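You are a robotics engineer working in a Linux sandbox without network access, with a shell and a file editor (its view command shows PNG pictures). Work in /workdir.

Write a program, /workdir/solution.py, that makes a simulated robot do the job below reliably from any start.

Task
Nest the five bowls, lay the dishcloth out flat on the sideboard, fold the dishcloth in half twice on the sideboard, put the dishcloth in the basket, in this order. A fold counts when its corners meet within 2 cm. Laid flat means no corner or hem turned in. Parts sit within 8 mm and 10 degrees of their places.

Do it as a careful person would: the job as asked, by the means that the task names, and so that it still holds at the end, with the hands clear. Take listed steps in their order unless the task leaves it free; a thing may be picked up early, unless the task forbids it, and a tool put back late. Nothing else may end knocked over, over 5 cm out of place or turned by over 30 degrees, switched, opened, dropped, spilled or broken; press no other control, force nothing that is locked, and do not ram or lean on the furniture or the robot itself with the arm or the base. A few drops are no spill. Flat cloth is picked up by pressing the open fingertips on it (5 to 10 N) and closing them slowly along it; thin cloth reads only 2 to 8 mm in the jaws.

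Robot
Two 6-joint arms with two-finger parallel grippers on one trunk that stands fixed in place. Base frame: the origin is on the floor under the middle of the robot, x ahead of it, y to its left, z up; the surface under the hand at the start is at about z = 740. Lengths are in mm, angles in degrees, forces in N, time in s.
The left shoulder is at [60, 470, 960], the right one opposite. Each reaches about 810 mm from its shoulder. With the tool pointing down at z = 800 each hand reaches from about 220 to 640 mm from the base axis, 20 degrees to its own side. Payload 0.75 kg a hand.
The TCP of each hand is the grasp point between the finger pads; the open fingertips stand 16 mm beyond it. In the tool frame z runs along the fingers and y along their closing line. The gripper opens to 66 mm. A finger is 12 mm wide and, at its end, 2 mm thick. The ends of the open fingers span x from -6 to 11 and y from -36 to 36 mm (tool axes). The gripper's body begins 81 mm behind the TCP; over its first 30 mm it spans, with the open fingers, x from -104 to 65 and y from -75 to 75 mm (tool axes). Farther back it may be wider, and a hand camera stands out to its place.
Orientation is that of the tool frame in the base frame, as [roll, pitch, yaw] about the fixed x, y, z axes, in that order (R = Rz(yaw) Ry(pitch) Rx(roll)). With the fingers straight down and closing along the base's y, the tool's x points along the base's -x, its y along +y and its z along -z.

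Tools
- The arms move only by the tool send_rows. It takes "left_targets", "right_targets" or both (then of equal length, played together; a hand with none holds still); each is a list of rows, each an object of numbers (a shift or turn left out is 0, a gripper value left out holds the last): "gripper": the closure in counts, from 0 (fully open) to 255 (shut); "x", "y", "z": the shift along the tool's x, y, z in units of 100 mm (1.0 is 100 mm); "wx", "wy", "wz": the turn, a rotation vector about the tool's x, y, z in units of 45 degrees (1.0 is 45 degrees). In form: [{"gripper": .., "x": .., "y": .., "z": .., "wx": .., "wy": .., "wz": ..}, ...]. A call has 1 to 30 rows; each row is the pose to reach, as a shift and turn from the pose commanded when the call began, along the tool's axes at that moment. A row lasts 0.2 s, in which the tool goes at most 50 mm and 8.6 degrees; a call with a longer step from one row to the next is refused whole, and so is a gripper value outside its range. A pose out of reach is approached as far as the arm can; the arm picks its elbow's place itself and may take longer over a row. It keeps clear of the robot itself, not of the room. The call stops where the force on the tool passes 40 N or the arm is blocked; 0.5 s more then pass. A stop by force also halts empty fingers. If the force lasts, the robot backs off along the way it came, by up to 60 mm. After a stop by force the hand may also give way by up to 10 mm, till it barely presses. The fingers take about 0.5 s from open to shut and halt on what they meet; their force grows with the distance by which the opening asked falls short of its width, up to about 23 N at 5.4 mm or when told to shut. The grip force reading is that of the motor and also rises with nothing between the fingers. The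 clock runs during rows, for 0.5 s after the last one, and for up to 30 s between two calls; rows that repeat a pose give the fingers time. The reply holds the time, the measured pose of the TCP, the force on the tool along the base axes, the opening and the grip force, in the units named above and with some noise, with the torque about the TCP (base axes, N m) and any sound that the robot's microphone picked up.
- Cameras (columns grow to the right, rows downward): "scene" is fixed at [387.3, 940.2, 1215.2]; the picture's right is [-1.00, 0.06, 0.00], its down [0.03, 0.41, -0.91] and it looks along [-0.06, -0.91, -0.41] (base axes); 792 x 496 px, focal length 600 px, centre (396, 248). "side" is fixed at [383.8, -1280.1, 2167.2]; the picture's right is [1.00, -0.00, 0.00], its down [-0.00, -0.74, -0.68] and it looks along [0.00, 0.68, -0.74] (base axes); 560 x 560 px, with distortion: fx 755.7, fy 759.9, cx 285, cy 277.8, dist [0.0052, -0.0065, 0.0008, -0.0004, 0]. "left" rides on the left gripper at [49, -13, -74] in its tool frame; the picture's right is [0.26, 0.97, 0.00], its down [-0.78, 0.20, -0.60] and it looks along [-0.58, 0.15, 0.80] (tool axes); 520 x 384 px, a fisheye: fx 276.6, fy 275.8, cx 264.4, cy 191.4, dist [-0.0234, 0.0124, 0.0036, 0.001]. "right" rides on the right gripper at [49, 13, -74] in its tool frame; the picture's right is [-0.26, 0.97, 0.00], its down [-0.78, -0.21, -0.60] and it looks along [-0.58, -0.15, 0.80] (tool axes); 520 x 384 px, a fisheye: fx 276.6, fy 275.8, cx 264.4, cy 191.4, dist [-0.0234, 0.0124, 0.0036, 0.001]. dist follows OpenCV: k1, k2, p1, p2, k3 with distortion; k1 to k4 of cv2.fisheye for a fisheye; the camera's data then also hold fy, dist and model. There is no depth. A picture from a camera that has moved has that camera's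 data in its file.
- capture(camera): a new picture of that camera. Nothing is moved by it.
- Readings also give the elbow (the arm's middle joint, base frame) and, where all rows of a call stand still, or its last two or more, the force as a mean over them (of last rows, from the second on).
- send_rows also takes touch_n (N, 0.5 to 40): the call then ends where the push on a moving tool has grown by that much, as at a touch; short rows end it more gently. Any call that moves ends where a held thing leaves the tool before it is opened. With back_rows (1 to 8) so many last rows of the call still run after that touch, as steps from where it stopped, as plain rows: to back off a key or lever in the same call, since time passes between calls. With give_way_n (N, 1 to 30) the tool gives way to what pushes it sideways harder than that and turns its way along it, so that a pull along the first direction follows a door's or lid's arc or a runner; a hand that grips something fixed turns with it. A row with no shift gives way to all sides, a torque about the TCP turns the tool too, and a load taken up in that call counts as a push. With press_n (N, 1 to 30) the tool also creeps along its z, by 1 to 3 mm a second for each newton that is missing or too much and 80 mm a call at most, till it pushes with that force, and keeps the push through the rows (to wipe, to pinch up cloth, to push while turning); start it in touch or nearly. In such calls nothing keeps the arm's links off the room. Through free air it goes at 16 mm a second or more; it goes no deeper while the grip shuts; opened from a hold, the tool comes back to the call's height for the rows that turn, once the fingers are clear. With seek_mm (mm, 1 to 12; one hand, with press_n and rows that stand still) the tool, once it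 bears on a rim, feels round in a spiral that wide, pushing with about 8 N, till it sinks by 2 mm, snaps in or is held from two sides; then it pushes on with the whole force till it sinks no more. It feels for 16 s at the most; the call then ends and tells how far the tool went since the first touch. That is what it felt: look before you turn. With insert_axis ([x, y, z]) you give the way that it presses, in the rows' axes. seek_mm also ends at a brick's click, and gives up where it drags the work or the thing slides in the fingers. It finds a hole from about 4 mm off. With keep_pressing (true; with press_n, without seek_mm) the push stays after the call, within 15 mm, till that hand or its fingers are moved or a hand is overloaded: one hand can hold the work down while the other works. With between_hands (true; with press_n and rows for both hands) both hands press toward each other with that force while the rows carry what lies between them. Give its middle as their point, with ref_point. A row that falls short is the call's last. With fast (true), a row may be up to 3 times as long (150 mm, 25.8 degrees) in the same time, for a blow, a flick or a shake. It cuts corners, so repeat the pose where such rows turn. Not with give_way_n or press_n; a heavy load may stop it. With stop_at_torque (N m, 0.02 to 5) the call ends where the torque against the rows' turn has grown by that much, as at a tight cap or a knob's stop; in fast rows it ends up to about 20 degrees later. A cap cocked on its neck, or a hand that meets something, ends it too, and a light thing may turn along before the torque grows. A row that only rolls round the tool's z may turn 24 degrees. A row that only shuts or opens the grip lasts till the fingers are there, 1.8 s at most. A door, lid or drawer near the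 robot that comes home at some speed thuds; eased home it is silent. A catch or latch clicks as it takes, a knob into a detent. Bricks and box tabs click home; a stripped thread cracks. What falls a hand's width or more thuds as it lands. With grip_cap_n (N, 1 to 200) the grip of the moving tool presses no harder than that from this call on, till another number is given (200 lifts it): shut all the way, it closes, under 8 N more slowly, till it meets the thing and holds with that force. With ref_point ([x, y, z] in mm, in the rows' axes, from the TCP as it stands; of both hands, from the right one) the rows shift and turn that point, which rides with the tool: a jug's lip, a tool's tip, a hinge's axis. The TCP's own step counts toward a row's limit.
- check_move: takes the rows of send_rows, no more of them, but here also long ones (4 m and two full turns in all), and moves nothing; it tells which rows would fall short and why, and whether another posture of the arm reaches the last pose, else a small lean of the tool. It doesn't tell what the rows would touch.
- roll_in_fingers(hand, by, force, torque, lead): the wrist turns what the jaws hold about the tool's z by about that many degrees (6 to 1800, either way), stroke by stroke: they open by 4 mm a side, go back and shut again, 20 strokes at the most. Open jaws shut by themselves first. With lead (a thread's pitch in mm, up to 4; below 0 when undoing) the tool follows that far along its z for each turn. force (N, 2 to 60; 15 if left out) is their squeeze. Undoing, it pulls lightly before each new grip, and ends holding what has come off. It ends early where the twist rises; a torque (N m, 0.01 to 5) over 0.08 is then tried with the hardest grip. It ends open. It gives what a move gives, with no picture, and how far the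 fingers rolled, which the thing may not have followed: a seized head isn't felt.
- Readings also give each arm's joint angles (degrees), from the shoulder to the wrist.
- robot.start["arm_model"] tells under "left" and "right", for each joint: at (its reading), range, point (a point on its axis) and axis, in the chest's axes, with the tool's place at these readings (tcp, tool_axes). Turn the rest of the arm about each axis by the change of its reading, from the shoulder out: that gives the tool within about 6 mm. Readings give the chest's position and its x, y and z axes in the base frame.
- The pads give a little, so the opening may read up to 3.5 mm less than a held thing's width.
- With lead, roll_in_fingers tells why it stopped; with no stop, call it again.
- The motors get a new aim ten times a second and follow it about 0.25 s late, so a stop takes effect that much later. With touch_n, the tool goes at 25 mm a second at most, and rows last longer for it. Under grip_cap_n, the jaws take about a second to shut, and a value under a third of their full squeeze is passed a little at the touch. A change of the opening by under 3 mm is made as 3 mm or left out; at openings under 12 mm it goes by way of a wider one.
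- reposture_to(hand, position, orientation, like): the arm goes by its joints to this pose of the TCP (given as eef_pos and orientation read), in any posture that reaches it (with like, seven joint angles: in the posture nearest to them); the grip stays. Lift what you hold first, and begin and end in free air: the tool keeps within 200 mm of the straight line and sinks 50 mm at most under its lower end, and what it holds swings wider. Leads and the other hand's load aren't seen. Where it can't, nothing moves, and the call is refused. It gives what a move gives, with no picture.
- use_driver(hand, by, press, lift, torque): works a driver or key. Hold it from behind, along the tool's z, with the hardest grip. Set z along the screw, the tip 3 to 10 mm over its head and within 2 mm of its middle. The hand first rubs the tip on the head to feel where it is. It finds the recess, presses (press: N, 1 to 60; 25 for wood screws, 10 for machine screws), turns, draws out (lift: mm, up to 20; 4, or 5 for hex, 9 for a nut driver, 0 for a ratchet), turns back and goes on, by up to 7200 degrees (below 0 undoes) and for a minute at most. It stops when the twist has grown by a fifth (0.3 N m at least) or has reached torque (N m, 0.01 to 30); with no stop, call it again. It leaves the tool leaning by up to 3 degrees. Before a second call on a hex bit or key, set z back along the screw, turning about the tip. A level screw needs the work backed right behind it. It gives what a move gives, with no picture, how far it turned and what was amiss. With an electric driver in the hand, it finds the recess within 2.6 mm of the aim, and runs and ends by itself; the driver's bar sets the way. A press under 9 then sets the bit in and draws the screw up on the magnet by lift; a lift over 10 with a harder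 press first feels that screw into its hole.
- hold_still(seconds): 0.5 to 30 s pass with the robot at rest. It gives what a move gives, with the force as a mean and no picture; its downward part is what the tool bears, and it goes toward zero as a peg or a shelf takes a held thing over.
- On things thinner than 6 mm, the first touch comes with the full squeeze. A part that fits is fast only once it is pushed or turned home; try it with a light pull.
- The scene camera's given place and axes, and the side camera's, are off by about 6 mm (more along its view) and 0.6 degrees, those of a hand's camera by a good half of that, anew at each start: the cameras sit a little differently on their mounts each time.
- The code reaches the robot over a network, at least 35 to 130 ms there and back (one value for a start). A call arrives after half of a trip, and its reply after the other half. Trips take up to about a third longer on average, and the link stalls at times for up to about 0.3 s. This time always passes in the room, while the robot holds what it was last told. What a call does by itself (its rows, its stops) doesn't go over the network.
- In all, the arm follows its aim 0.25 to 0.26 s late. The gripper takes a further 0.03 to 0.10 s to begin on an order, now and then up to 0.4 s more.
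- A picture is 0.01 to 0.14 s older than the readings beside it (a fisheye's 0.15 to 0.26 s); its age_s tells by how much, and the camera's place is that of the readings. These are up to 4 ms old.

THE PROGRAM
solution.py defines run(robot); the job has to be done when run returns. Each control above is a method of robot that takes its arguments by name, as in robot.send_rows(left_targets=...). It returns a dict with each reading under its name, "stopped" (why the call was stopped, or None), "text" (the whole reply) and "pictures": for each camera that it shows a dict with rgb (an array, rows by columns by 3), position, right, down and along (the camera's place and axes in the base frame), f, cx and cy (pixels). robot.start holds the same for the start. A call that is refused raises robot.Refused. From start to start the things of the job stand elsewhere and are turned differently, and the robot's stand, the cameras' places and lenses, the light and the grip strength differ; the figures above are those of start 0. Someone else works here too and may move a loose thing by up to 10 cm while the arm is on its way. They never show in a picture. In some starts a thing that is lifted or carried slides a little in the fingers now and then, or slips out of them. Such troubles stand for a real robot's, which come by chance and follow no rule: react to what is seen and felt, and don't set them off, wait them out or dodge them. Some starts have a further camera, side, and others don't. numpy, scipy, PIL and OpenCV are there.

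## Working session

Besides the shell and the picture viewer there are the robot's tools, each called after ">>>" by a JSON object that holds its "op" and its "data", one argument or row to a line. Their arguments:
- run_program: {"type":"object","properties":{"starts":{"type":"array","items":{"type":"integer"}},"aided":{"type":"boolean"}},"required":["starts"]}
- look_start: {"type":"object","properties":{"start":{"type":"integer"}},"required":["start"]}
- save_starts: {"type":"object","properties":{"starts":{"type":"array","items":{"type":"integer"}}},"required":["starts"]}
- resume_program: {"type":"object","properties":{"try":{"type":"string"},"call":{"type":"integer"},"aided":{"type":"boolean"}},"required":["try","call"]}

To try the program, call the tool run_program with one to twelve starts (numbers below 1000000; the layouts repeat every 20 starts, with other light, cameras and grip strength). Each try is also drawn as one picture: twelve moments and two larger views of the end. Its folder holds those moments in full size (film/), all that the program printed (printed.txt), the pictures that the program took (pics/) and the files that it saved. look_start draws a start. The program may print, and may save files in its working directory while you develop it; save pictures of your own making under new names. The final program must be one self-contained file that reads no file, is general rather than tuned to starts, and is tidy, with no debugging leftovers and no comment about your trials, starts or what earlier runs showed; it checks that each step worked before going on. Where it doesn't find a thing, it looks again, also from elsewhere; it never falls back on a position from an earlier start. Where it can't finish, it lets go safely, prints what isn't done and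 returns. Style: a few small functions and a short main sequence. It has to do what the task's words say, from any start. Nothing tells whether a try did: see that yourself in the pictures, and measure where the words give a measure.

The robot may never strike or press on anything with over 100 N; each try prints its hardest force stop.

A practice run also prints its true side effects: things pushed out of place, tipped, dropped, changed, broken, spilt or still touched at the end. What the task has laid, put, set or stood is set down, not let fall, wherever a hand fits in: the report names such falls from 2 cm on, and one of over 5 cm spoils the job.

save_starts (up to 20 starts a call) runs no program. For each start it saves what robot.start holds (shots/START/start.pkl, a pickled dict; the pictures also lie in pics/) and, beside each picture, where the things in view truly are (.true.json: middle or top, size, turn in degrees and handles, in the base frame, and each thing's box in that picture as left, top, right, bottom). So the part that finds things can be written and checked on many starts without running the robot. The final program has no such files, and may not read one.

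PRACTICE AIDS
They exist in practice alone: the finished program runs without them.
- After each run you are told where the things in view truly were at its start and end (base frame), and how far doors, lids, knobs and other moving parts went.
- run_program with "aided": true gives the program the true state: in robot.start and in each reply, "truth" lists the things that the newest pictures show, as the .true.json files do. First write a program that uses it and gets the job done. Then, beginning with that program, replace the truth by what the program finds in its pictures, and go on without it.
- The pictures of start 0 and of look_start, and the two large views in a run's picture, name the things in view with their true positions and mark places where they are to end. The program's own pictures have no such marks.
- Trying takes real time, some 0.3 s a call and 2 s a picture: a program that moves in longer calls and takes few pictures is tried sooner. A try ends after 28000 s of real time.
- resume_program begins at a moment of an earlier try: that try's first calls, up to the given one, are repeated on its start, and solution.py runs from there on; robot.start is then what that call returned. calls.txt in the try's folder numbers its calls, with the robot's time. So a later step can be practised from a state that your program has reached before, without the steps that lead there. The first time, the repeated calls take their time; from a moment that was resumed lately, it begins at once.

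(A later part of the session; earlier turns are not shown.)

View /workdir/v/a.jpg

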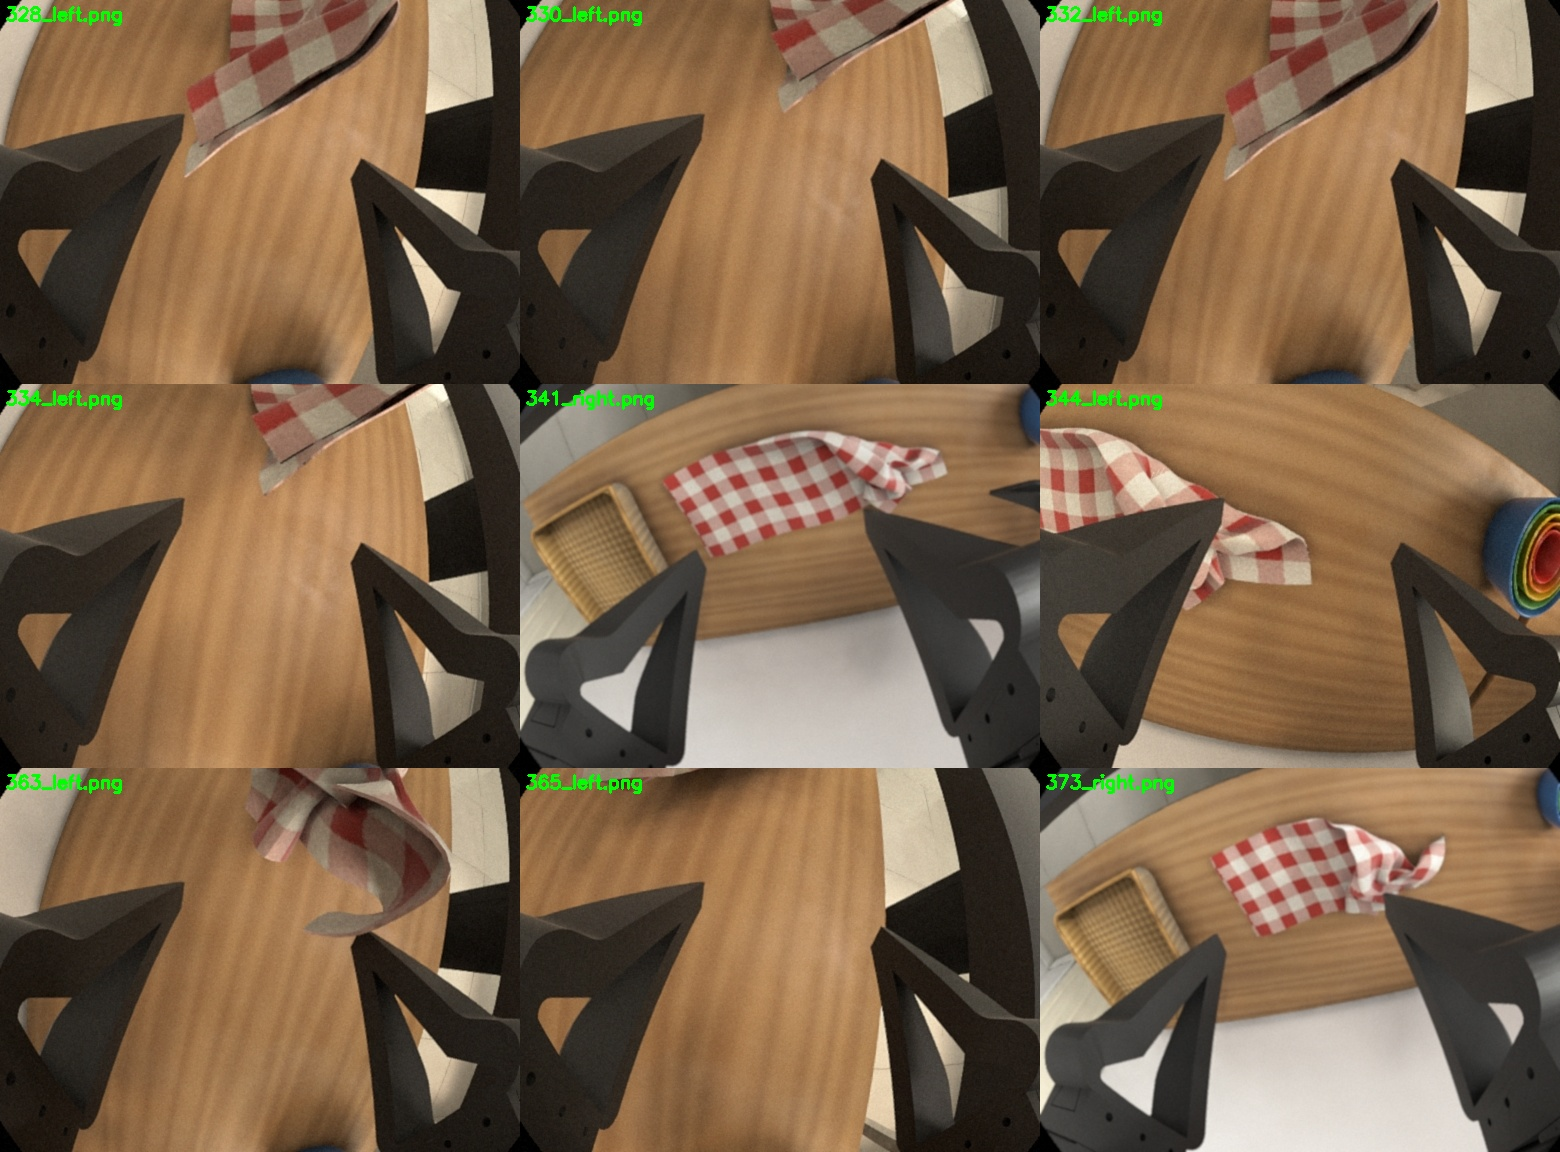

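View /workdir/v/b.jpg

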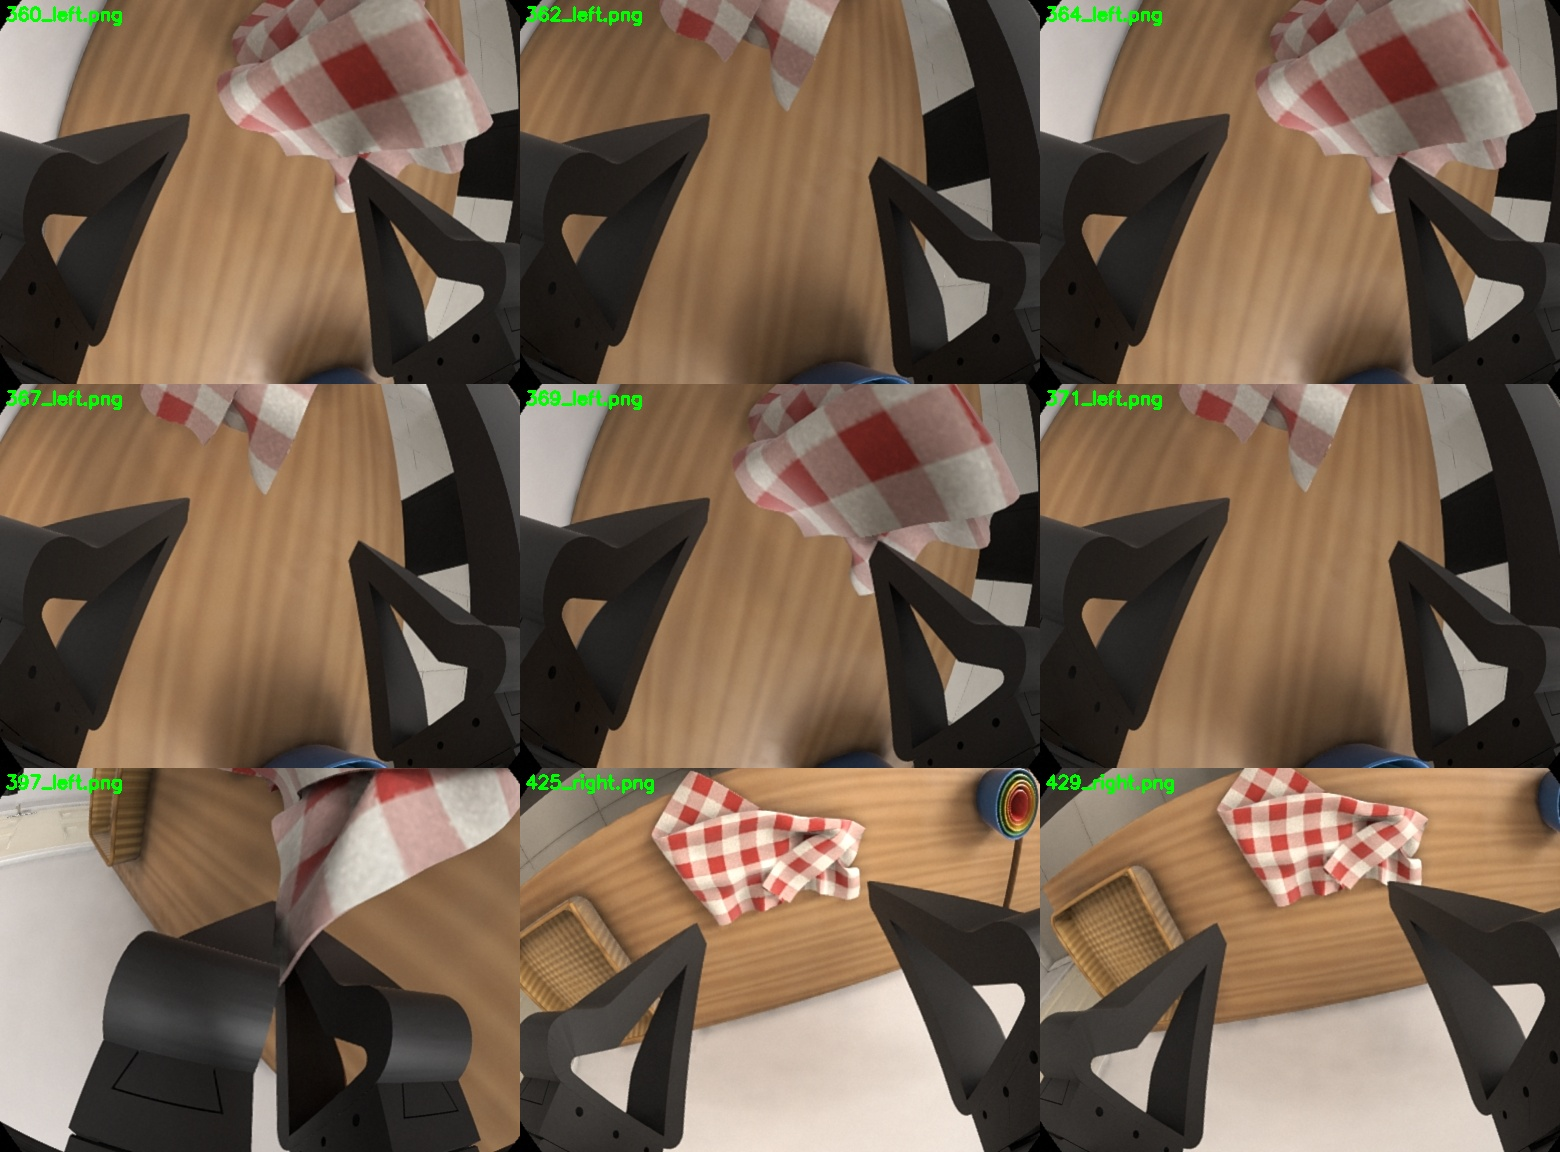

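View /workdir/v/c.jpg

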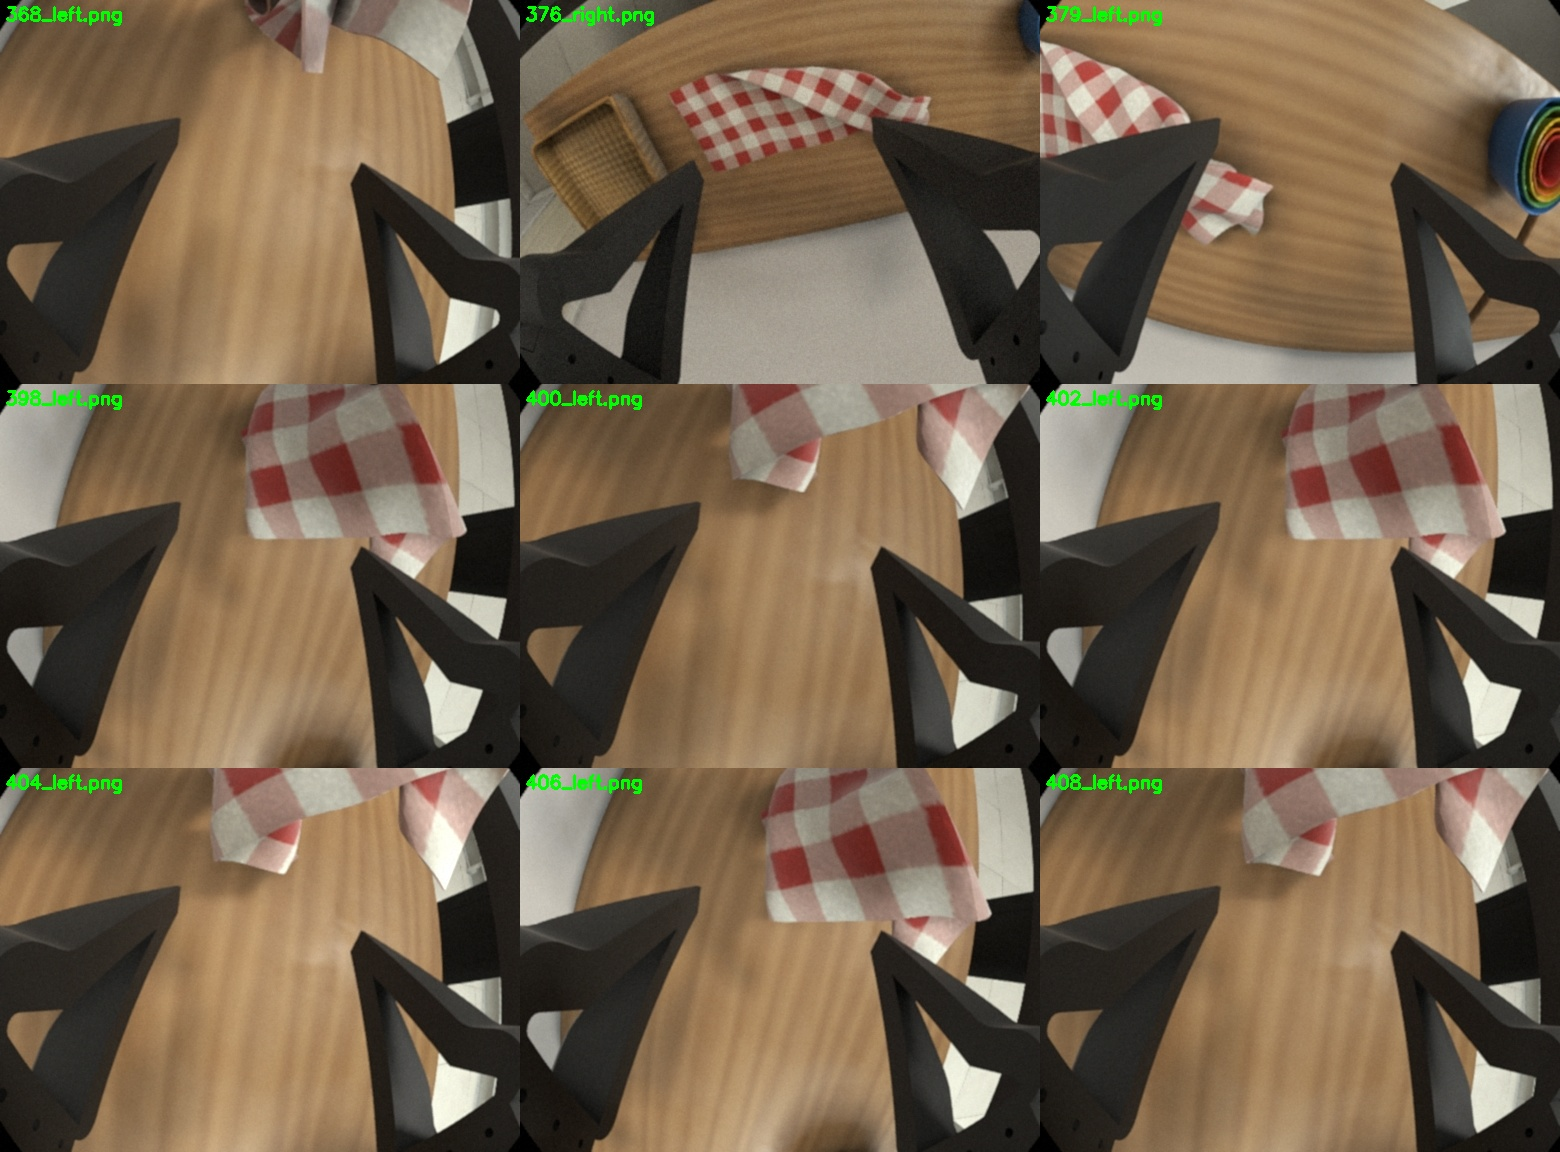

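```bash
cd /workdir; for s in 256 261 263 260 259 265 264; do echo == $s; cat runs/108_start$s/printed.txt | tail -5; ls runs/108_start$s/pics/*.png | sed 's/.*\///; s/.png//' | tail -32 | tr '\n' ' '; echo; done; cat src/7_main.py; sed -n 1,163p src/5_cloth_view.py
```

```text
== 256
Stopped, as a fold did not come out even. Not done: fold it in half again; put it in the basket.
160_right 162_right 173_left 186_left 188_left 198_left 200_right 216_right 218_left 233_left 235_right 250_left 252_right 254_right 256_left 259_right 262_right 264_left 292_right 294_right 297_left 324_left 326_left 328_left 330_left 332_left 334_left 341_right 344_left 363_left 365_left 373_right 
== 261
Stopped, as a fold did not come out even. Not done: fold it in half again; put it in the basket.
182_left 195_left 197_left 207_left 209_right 220_right 222_left 234_left 236_right 247_left 250_right 252_right 254_left 257_right 259_right 262_left 290_right 292_right 295_left 321_left 323_left 338_right 341_left 360_left 362_left 364_left 367_left 369_left 371_left 397_left 425_right 429_right 
== 263
Stopped, as the corners of the dishcloth do not hang as they should. Not done: fold it in half again; put it in the basket.
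251_left 254_right 256_right 258_left 260_right 262_right 264_left 293_right 295_right 298_left 322_left 324_left 326_left 328_left 330_left 332_left 339_right 342_left 358_left 360_left 362_left 364_left 366_left 368_left 376_right 379_left 398_left 400_left 402_left 404_left 406_left 408_left 
== 260
Stopped, as a fold did not come out even. Not done: put it in the basket.
185_left 195_left 197_right 213_right 215_right 217_left 228_left 230_right 245_left 247_right 249_right 251_left 253_right 255_right 258_left 290_right 292_right 295_left 312_left 314_left 344_left 352_left 386_right 389_right 391_right 404_right 406_right 446_right 450_right 452_right 456_right 458_right 
== 259
Stopped, as the dishcloth lies askew in or on the basket. Not done: put it in the basket.
251_right 253_right 255_left 258_right 261_right 263_left 293_right 295_right 298_left 321_left 323_left 325_left 327_left 329_left 331_left 338_right 341_left 357_left 359_left 389_left 414_left 441_right 443_right 446_right 454_right 464_right 466_right 501_right 506_right 508_right 512_right 514_right 
== 265
164_right 166_right 179_left 190_left 192_left 204_left 206_right 219_right 222_left 235_left 237_right 249_left 251_right 253_right 255_left 258_right 260_right 262_left 290_right 292_right 296_left 316_left 318_left 349_left 353_left 360_left 402_right 405_right 407_right 416_right 418_right 447_right 
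== 264
146_left 153_left 155_right 157_right 168_left 180_left 182_left 192_left 194_right 205_right 208_left 218_left 220_right 233_left 235_right 237_right 239_left 243_right 245_right 247_left 276_right 278_right 282_left 301_left 303_left 332_left 357_right 360_right 362_right 372_right 375_right 409_right 


# ---------------------------------------------------------------- the job

def get_ready(body):
    for arm in body.arms:
        body.begin(arm)
    calibrate(body)
    trace([arm.offset.round(1).tolist() for arm in body.arms], round(body.front, 1), round(body.wall, 1))


def persist(body, step):
    """Make a step; after a mishap let go and make it anew, three times at most."""
    for _ in range(2):
        try:
            return step(body)
        except Mishap as why:
            trace("MISHAP", why)
            let_go(body, body.arms)
    return step(body)


def run(robot):
    body = Body(robot)
    steps = {get_ready: "find the sideboard and the bowls", nest_bowls: "nest the bowls",
             make_room: "make room for the dishcloth", lay_flat_and_fold: "lay it flat and fold it in half",
             fold_again: "fold it in half again", put_in_basket: "put it in the basket"}
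    try:
        for step in list(steps):
            persist(body, step)
            del steps[step]
    except (Unfinished, robot.Refused) as why:
        trace("UNFINISHED", why)
        print(f"Stopped, as {why}. Not done: {'; '.join(steps.values())}.")
    let_go(body, body.arms)
# ---------------------------------------------------------------- seeing the cloth and the basket

LENGTH, BREADTH = 360.0, 280.0                # of the cloth
BASKET = np.array([271.0, 221.0, 43.0])       # its rim's length, breadth and height
CHECK = 20.0                                  # side of the cloth's checks; it creases along their borders
HEM = 16                                      # breadth of the band along a hem whose colour is looked at


def nearest_border(view, point, heading):
    """The border between checks that passes a point most closely, across a heading; None if unclear."""
    along, aside = np.meshgrid(np.arange(-40, 40.0), np.arange(-14, 15.0, 2))
    hidden = view.hidden().astype(np.float32)
    redness = np.log((view.rgb[..., 0] + 5) / (view.rgb[..., 1] + 5))
    best = 0.0
    for slant in np.arange(-0.3, 0.31, 0.06):
        pixels = view.pixels(point + (along + slant * aside)[..., None] * level(heading)
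                             + aside[..., None] * level(heading + 90))
        weight = (1 - sample(hidden, pixels)) * np.cos(along * np.pi / 82)
        values = sample(redness, pixels)
        values -= (values * weight).sum(1, keepdims=True) / (weight.sum(1, keepdims=True) + 1e-6)
        wave = (values * weight * np.exp(1j * np.pi * along / CHECK)).sum()
        clarity = abs(wave) / np.sqrt((values ** 2 * weight).sum() * weight.sum() + 1e-6)
        if clarity > best:
            best, offset = clarity, (np.angle(wave) / np.pi * CHECK) % CHECK - CHECK / 2
    return point + offset * level(heading) if best > 0.4 else None


def outermost(points, heading):
    """Where a patch of points ends toward a heading."""
    if not len(points):
        raise Mishap("the dishcloth was not seen where it should be")
    reach = points @ level(heading)[:2]
    return points[reach > reach.max() - 2].mean(0) + 2 * level(heading)[:2]


class Plan:
    """A view laid out on a level over the sideboard, a pixel to the mm, and the cloth in it."""
    LOW, SIZE = np.array([200, -560]), (480, 1000)

    def __init__(self, view, body, height=3.0, red=0.36):
        self.view, self.height = view, height
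        xy = np.moveaxis(np.indices(self.SIZE), 0, -1) + self.LOW
        pixels = view.pixels(np.dstack([xy, np.full(self.SIZE, TOP + height)]))
        self.seen = sample((~view.hidden()).astype(np.float32), pixels) > 0.9
        logs = np.log(sample(view.rgb, pixels) + 4)
        self.redness, self.warmth = logs[..., 0] - logs[..., 1], logs[..., 1] - logs[..., 2]
        board = self.seen & (xy[..., 0] > body.front + 3) & (xy[..., 0] < body.wall - 3)
        for bowl_height in (0, 50):
            spots = xy + (view.eye[:2] - xy) * (bowl_height - height) / (view.eye[2] - TOP - height)
            board &= np.linalg.norm(spots - body.bowls[0].place[:2], axis=-1) > 62
        checks = shrink(board & (self.redness - self.warmth > red), 2)
        self.cloth = np.zeros(self.SIZE, bool)
        if checks.sum() > 300:
            cool = board & (self.warmth < np.median(self.warmth[checks]) + 0.12)
            near = cv2.distanceTransform((~checks).astype(np.uint8), cv2.DIST_L2, 3) < 42
            _, labels = cv2.connectedComponents(grow(shrink(cool & near, 2), 2).astype(np.uint8))
            self.cloth = (np.bincount(labels[checks], minlength=labels.max() + 1) > 200)[labels] & (labels > 0)
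        self.dyed = self.cloth & grow(shrink(self.redness - self.warmth > 0.07, 2), 2)
        self.points, self.checks = (np.argwhere(mask) + self.LOW for mask in (self.cloth, self.dyed))

    def probe(self, image, points):
        return sample(image.astype(np.float32), np.atleast_2d(points[..., :2] - self.LOW)[..., ::-1])

    def shows(self, point):
        """Whether all is in view for some way round a point."""
        return self.probe(shrink(self.seen, 8), point[None, None]).item() > 0.5

    def edge(self, point, heading):
        """Where the cloth's red and pink checks end on the way from a point of it toward a heading."""
        along, aside = np.meshgrid(np.arange(0, 220.0), np.arange(-20, 21.0, 2))
        band = point + along[..., None] * level(heading) + aside[..., None] * level(heading + 90)
        dyed = self.probe(self.dyed, band) > 0.5
        return point + (np.percentile((dyed * along).max(1), 75) + 1.5) * level(heading)

    def corner(self, heading):
        """The cloth's outermost point toward a heading."""
        return at(outermost(self.points, heading), self.height)

    def hanging_corner(self):
        """The cloth's leftmost point; that of its dyed checks where glare passes for white ones."""
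        corner, dyed = self.corner(90), at(outermost(self.checks, 90) + (-5, 6), self.height)
        return corner if apart(corner, dyed) < 12 else dyed

    def square_corner(self, heading):
        """The middle of a stack of corners toward a heading: near where the edges beside it would meet."""
        out, sides = level(heading), [level(heading + turn) for turn in (-45, 45)]
        near = self.checks[np.linalg.norm(self.checks - outermost(self.checks, heading), axis=1) < 57]
        meeting = at(sum(np.percentile(near @ side[:2], 99.5) * side for side in sides), self.height)
        return meeting + min((self.corner(heading) - meeting) @ out + 2, 0) * out

    def left_corner(self):
        """The far corner of the cloth's left end, whatever lies more to the right."""
        return at(outermost(self.points[self.points[:, 1] > self.corner(90)[1] - 41], 45), self.height)

    def hem_red(self, corner, inward):
        """How broad the red checks show along the long hem at a corner; the cloth lies inward in x and y."""
        across, along = np.meshgrid(np.arange(-20, 45.0), np.arange(2 * CHECK) + 3)
        band = corner + inward * np.dstack([across, along, 0 * along])
        depth = np.cumsum(self.probe(self.cloth, band) > 0.5, axis=1)
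        red = self.probe(self.redness - self.warmth, band) > 0.45
        return (red & (depth > 0) & (depth <= HEM)).sum() / CHECK

    def basket(self):
        """Middle and heading of the basket, whose wicker is yellower than the wood; None if not seen."""
        yellowness = cv2.GaussianBlur(self.warmth - self.redness, (0, 0), 1.5)
        bare = self.seen & ~grow(self.cloth, 4)
        wood, wicker = np.percentile(yellowness[bare & (self.warmth > 0.25)], (15, 90))
        votes = np.clip(3 * (yellowness - wood) / (wicker - wood + 1e-6) - 1.3, -1, 1) * bare
        best, found = 0.3, None
        for heading in range(-20, 21, 2):
            outline = cv2.boxPoints(((150, 170), tuple(BASKET[1::-1]), -heading)) * 16
            stencil = cv2.fillPoly(np.zeros((340, 300), np.float32), [outline.astype(np.int32)], 1, shift=4)
            scores = cv2.matchTemplate(votes.astype(np.float32), stencil / stencil.sum(), cv2.TM_CCORR)
            if scores.max() > best:
                best = scores.max()
                found = at(self.LOW + np.unravel_index(scores.argmax(), scores.shape) + (170, 150)), heading
        return found


def find_cloth(body, first=(410, -50)):
    """A plan that shows the cloth, from over a first place or else from the sideboard's ends."""
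    for arm, xy in ((body.right, first), (body.left, (410, 150)), (body.right, (410, -280))):
        plan = Plan(overlook(body, arm, at(xy), 360), body)
        if len(plan.points) > 5000:
            return plan
    raise Unfinished("the dishcloth was not found")


def see_corner(body, heading, guess):
    """The cloth's corner toward a heading, looked at from over it, and the plan that shows it."""
    for _ in range(4):
        plan = Plan(overlook(body, body.left if heading > 0 else body.right, guess, 260), body)
        corner = (plan if len(plan.points) > 2000 else find_cloth(body)).corner(heading)
        trace("corner", heading, guess[:2].round(), corner[:2].round(), plan.shows(corner), truly(body, corner))
        if plan.shows(corner) and apart(corner, guess) < 70:
            return corner, plan
        guess = corner
    raise Mishap("a corner of the dishcloth could not be seen")


def check_fold(plan, size):
    """Middle of the folded cloth in a plan and heading of its long side, if its outline has the size that it should."""
    if len(plan.checks) < 4000:
        raise Mishap("the folded dishcloth is not where it was laid")
    middle, sides, angle = cv2.minAreaRect(plan.checks.astype(np.float32))
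    trace("OUTLINE", np.round(middle), np.round(sides), round(angle), len(plan.points), truly())
    if abs(np.sort(sides) - size).max() > 45:
        raise Mishap("a fold did not come out even")
    return at(middle), angle + 90 * (sides[0] < sides[1])


def find_basket(body):
    """Middle and heading of the basket, looked at from over it."""
    point = at((440, -330))
    for other in (at((440, -220)), at((380, -400)), at((500, -330)), point):
        found = Plan(overlook(body, body.right, point - [25, 0, 0], 310), body, BASKET[2]).basket()
        trace("basket", found)
        if found and apart(found[0], point) < 50:
            return found
        point = found[0] if found else other
    raise Unfinished("the basket was not found")
```

```bash
cd /workdir; cat > dev/sheet.py <<'E'
import sys,glob,numpy as np,cv2,os
out=sys.argv[1]; ims=[]
for a in sys.argv[2:]:
    r,ns=a.split(':')
    for n in ns.split(','):
        f=[f for f in glob.glob('/workdir/runs/%s/pics/%s_*.png'%(r,n)) if 'scene' not in f and 'side' not in f][0]
        ims.append(cv2.putText(cv2.imread(f),r[-3:]+' '+os.path.basename(f),(5,20),0,0.6,(0,255,0),2))
while len(ims)%4: ims.append(ims[0]*0)
cv2.imwrite('/workdir/v/%s.jpg'%out,np.vstack([np.hstack(ims[i:i+4]) for i in range(0,len(ims),4)]))
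E
python3 dev/sheet.py a 108_start256:294,297,324,326 108_start261:292,295,321,323 108_start263:295,298,322,324 108_start259:295,298,321,323
python3 dev/sheet.py b 108_start260:292,295,312,314,344,352,386,389 108_start265:292,296,316,318,349,353,360,402
for s in 256 261 263 259; do echo == $s; sed -n 296,326p runs/108_start$s/calls.txt | cut -c1-150; done
```

```text
== 256
296 414.3 s send_rows
297 416.1 s send_rows
298 417.5 s send_rows
299 422.1 s send_rows
300 422.1 s capture
301 423.8 s send_rows
302 427.6 s send_rows
303 427.6 s capture
304 429.6 s send_rows
305 433.0 s send_rows
306 434.3 s send_rows
307 435.3 s send_rows
308 436.3 s send_rows
309 437.2 s send_rows
310 438.6 s send_rows
311 439.6 s send_rows
312 441.3 s send_rows
313 442.7 s send_rows
314 443.6 s send_rows
315 445.2 s send_rows
316 447.0 s send_rows
317 448.0 s send_rows
318 448.9 s send_rows
319 449.9 s send_rows
320 453.9 s send_rows
321 453.9 s capture
322 455.6 s send_rows
323 455.6 s capture
324 461.6 s send_rows
325 462.4 s send_rows
326 464.0 s send_rows
== 261
296 452.6 s send_rows
297 452.7 s capture
298 454.5 s send_rows
299 456.3 s send_rows
300 456.7 s capture
301 458.8 s send_rows
302 462.3 s send_rows
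303 464.0 s send_rows
304 465.0 s send_rows
305 466.1 s send_rows
306 467.1 s send_rows
307 468.1 s send_rows
308 469.6 s send_rows
309 470.6 s send_rows
310 473.0 s send_rows
311 474.2 s send_rows
312 475.3 s send_rows
313 477.0 s send_rows
314 478.8 s send_rows
315 479.8 s send_rows
316 480.9 s send_rows
317 485.0 s send_rows
318 485.1 s capture
319 486.9 s send_rows
320 487.0 s capture
321 489.4 s send_rows
322 489.5 s capture
323 491.3 s send_rows
324 491.4 s capture
325 493.6 s send_rows
326 493.7 s capture
== 263
296 434.4 s send_rows
297 434.5 s capture
298 436.2 s send_rows
299 440.1 s send_rows
300 440.2 s capture
301 442.3 s send_rows
302 445.8 s send_rows
303 447.2 s send_rows
304 448.2 s send_rows
305 449.7 s send_rows
306 450.7 s send_rows
307 452.5 s send_rows
308 453.8 s send_rows
309 454.8 s send_rows
310 456.4 s send_rows
311 458.2 s send_rows
312 459.3 s send_rows
313 460.3 s send_rows
314 464.3 s send_rows
315 464.4 s capture
316 466.2 s send_rows
317 466.3 s capture
318 468.7 s send_rows
319 468.8 s capture
320 470.5 s send_rows
321 470.6 s capture
322 472.9 s send_rows
323 473.1 s capture
324 474.8 s send_rows
325 474.9 s capture
326 479.6 s send_rows
== 259
296 433.5 s send_rows
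297 433.6 s capture
298 435.3 s send_rows
299 439.1 s send_rows
300 439.1 s capture
301 441.2 s send_rows
302 444.8 s send_rows
303 446.2 s send_rows
304 447.2 s send_rows
305 448.2 s send_rows
306 449.6 s send_rows
307 451.4 s send_rows
308 452.6 s send_rows
309 453.7 s send_rows
310 455.3 s send_rows
311 457.1 s send_rows
312 458.1 s send_rows
313 459.1 s send_rows
314 463.1 s send_rows
315 463.2 s capture
316 464.7 s send_rows
317 464.8 s capture
318 466.1 s send_rows
319 468.1 s send_rows
320 469.3 s send_rows
321 470.3 s send_rows
322 471.3 s send_rows
323 473.3 s send_rows
324 474.8 s send_rows
325 476.2 s send_rows
326 477.8 s send_rows
```

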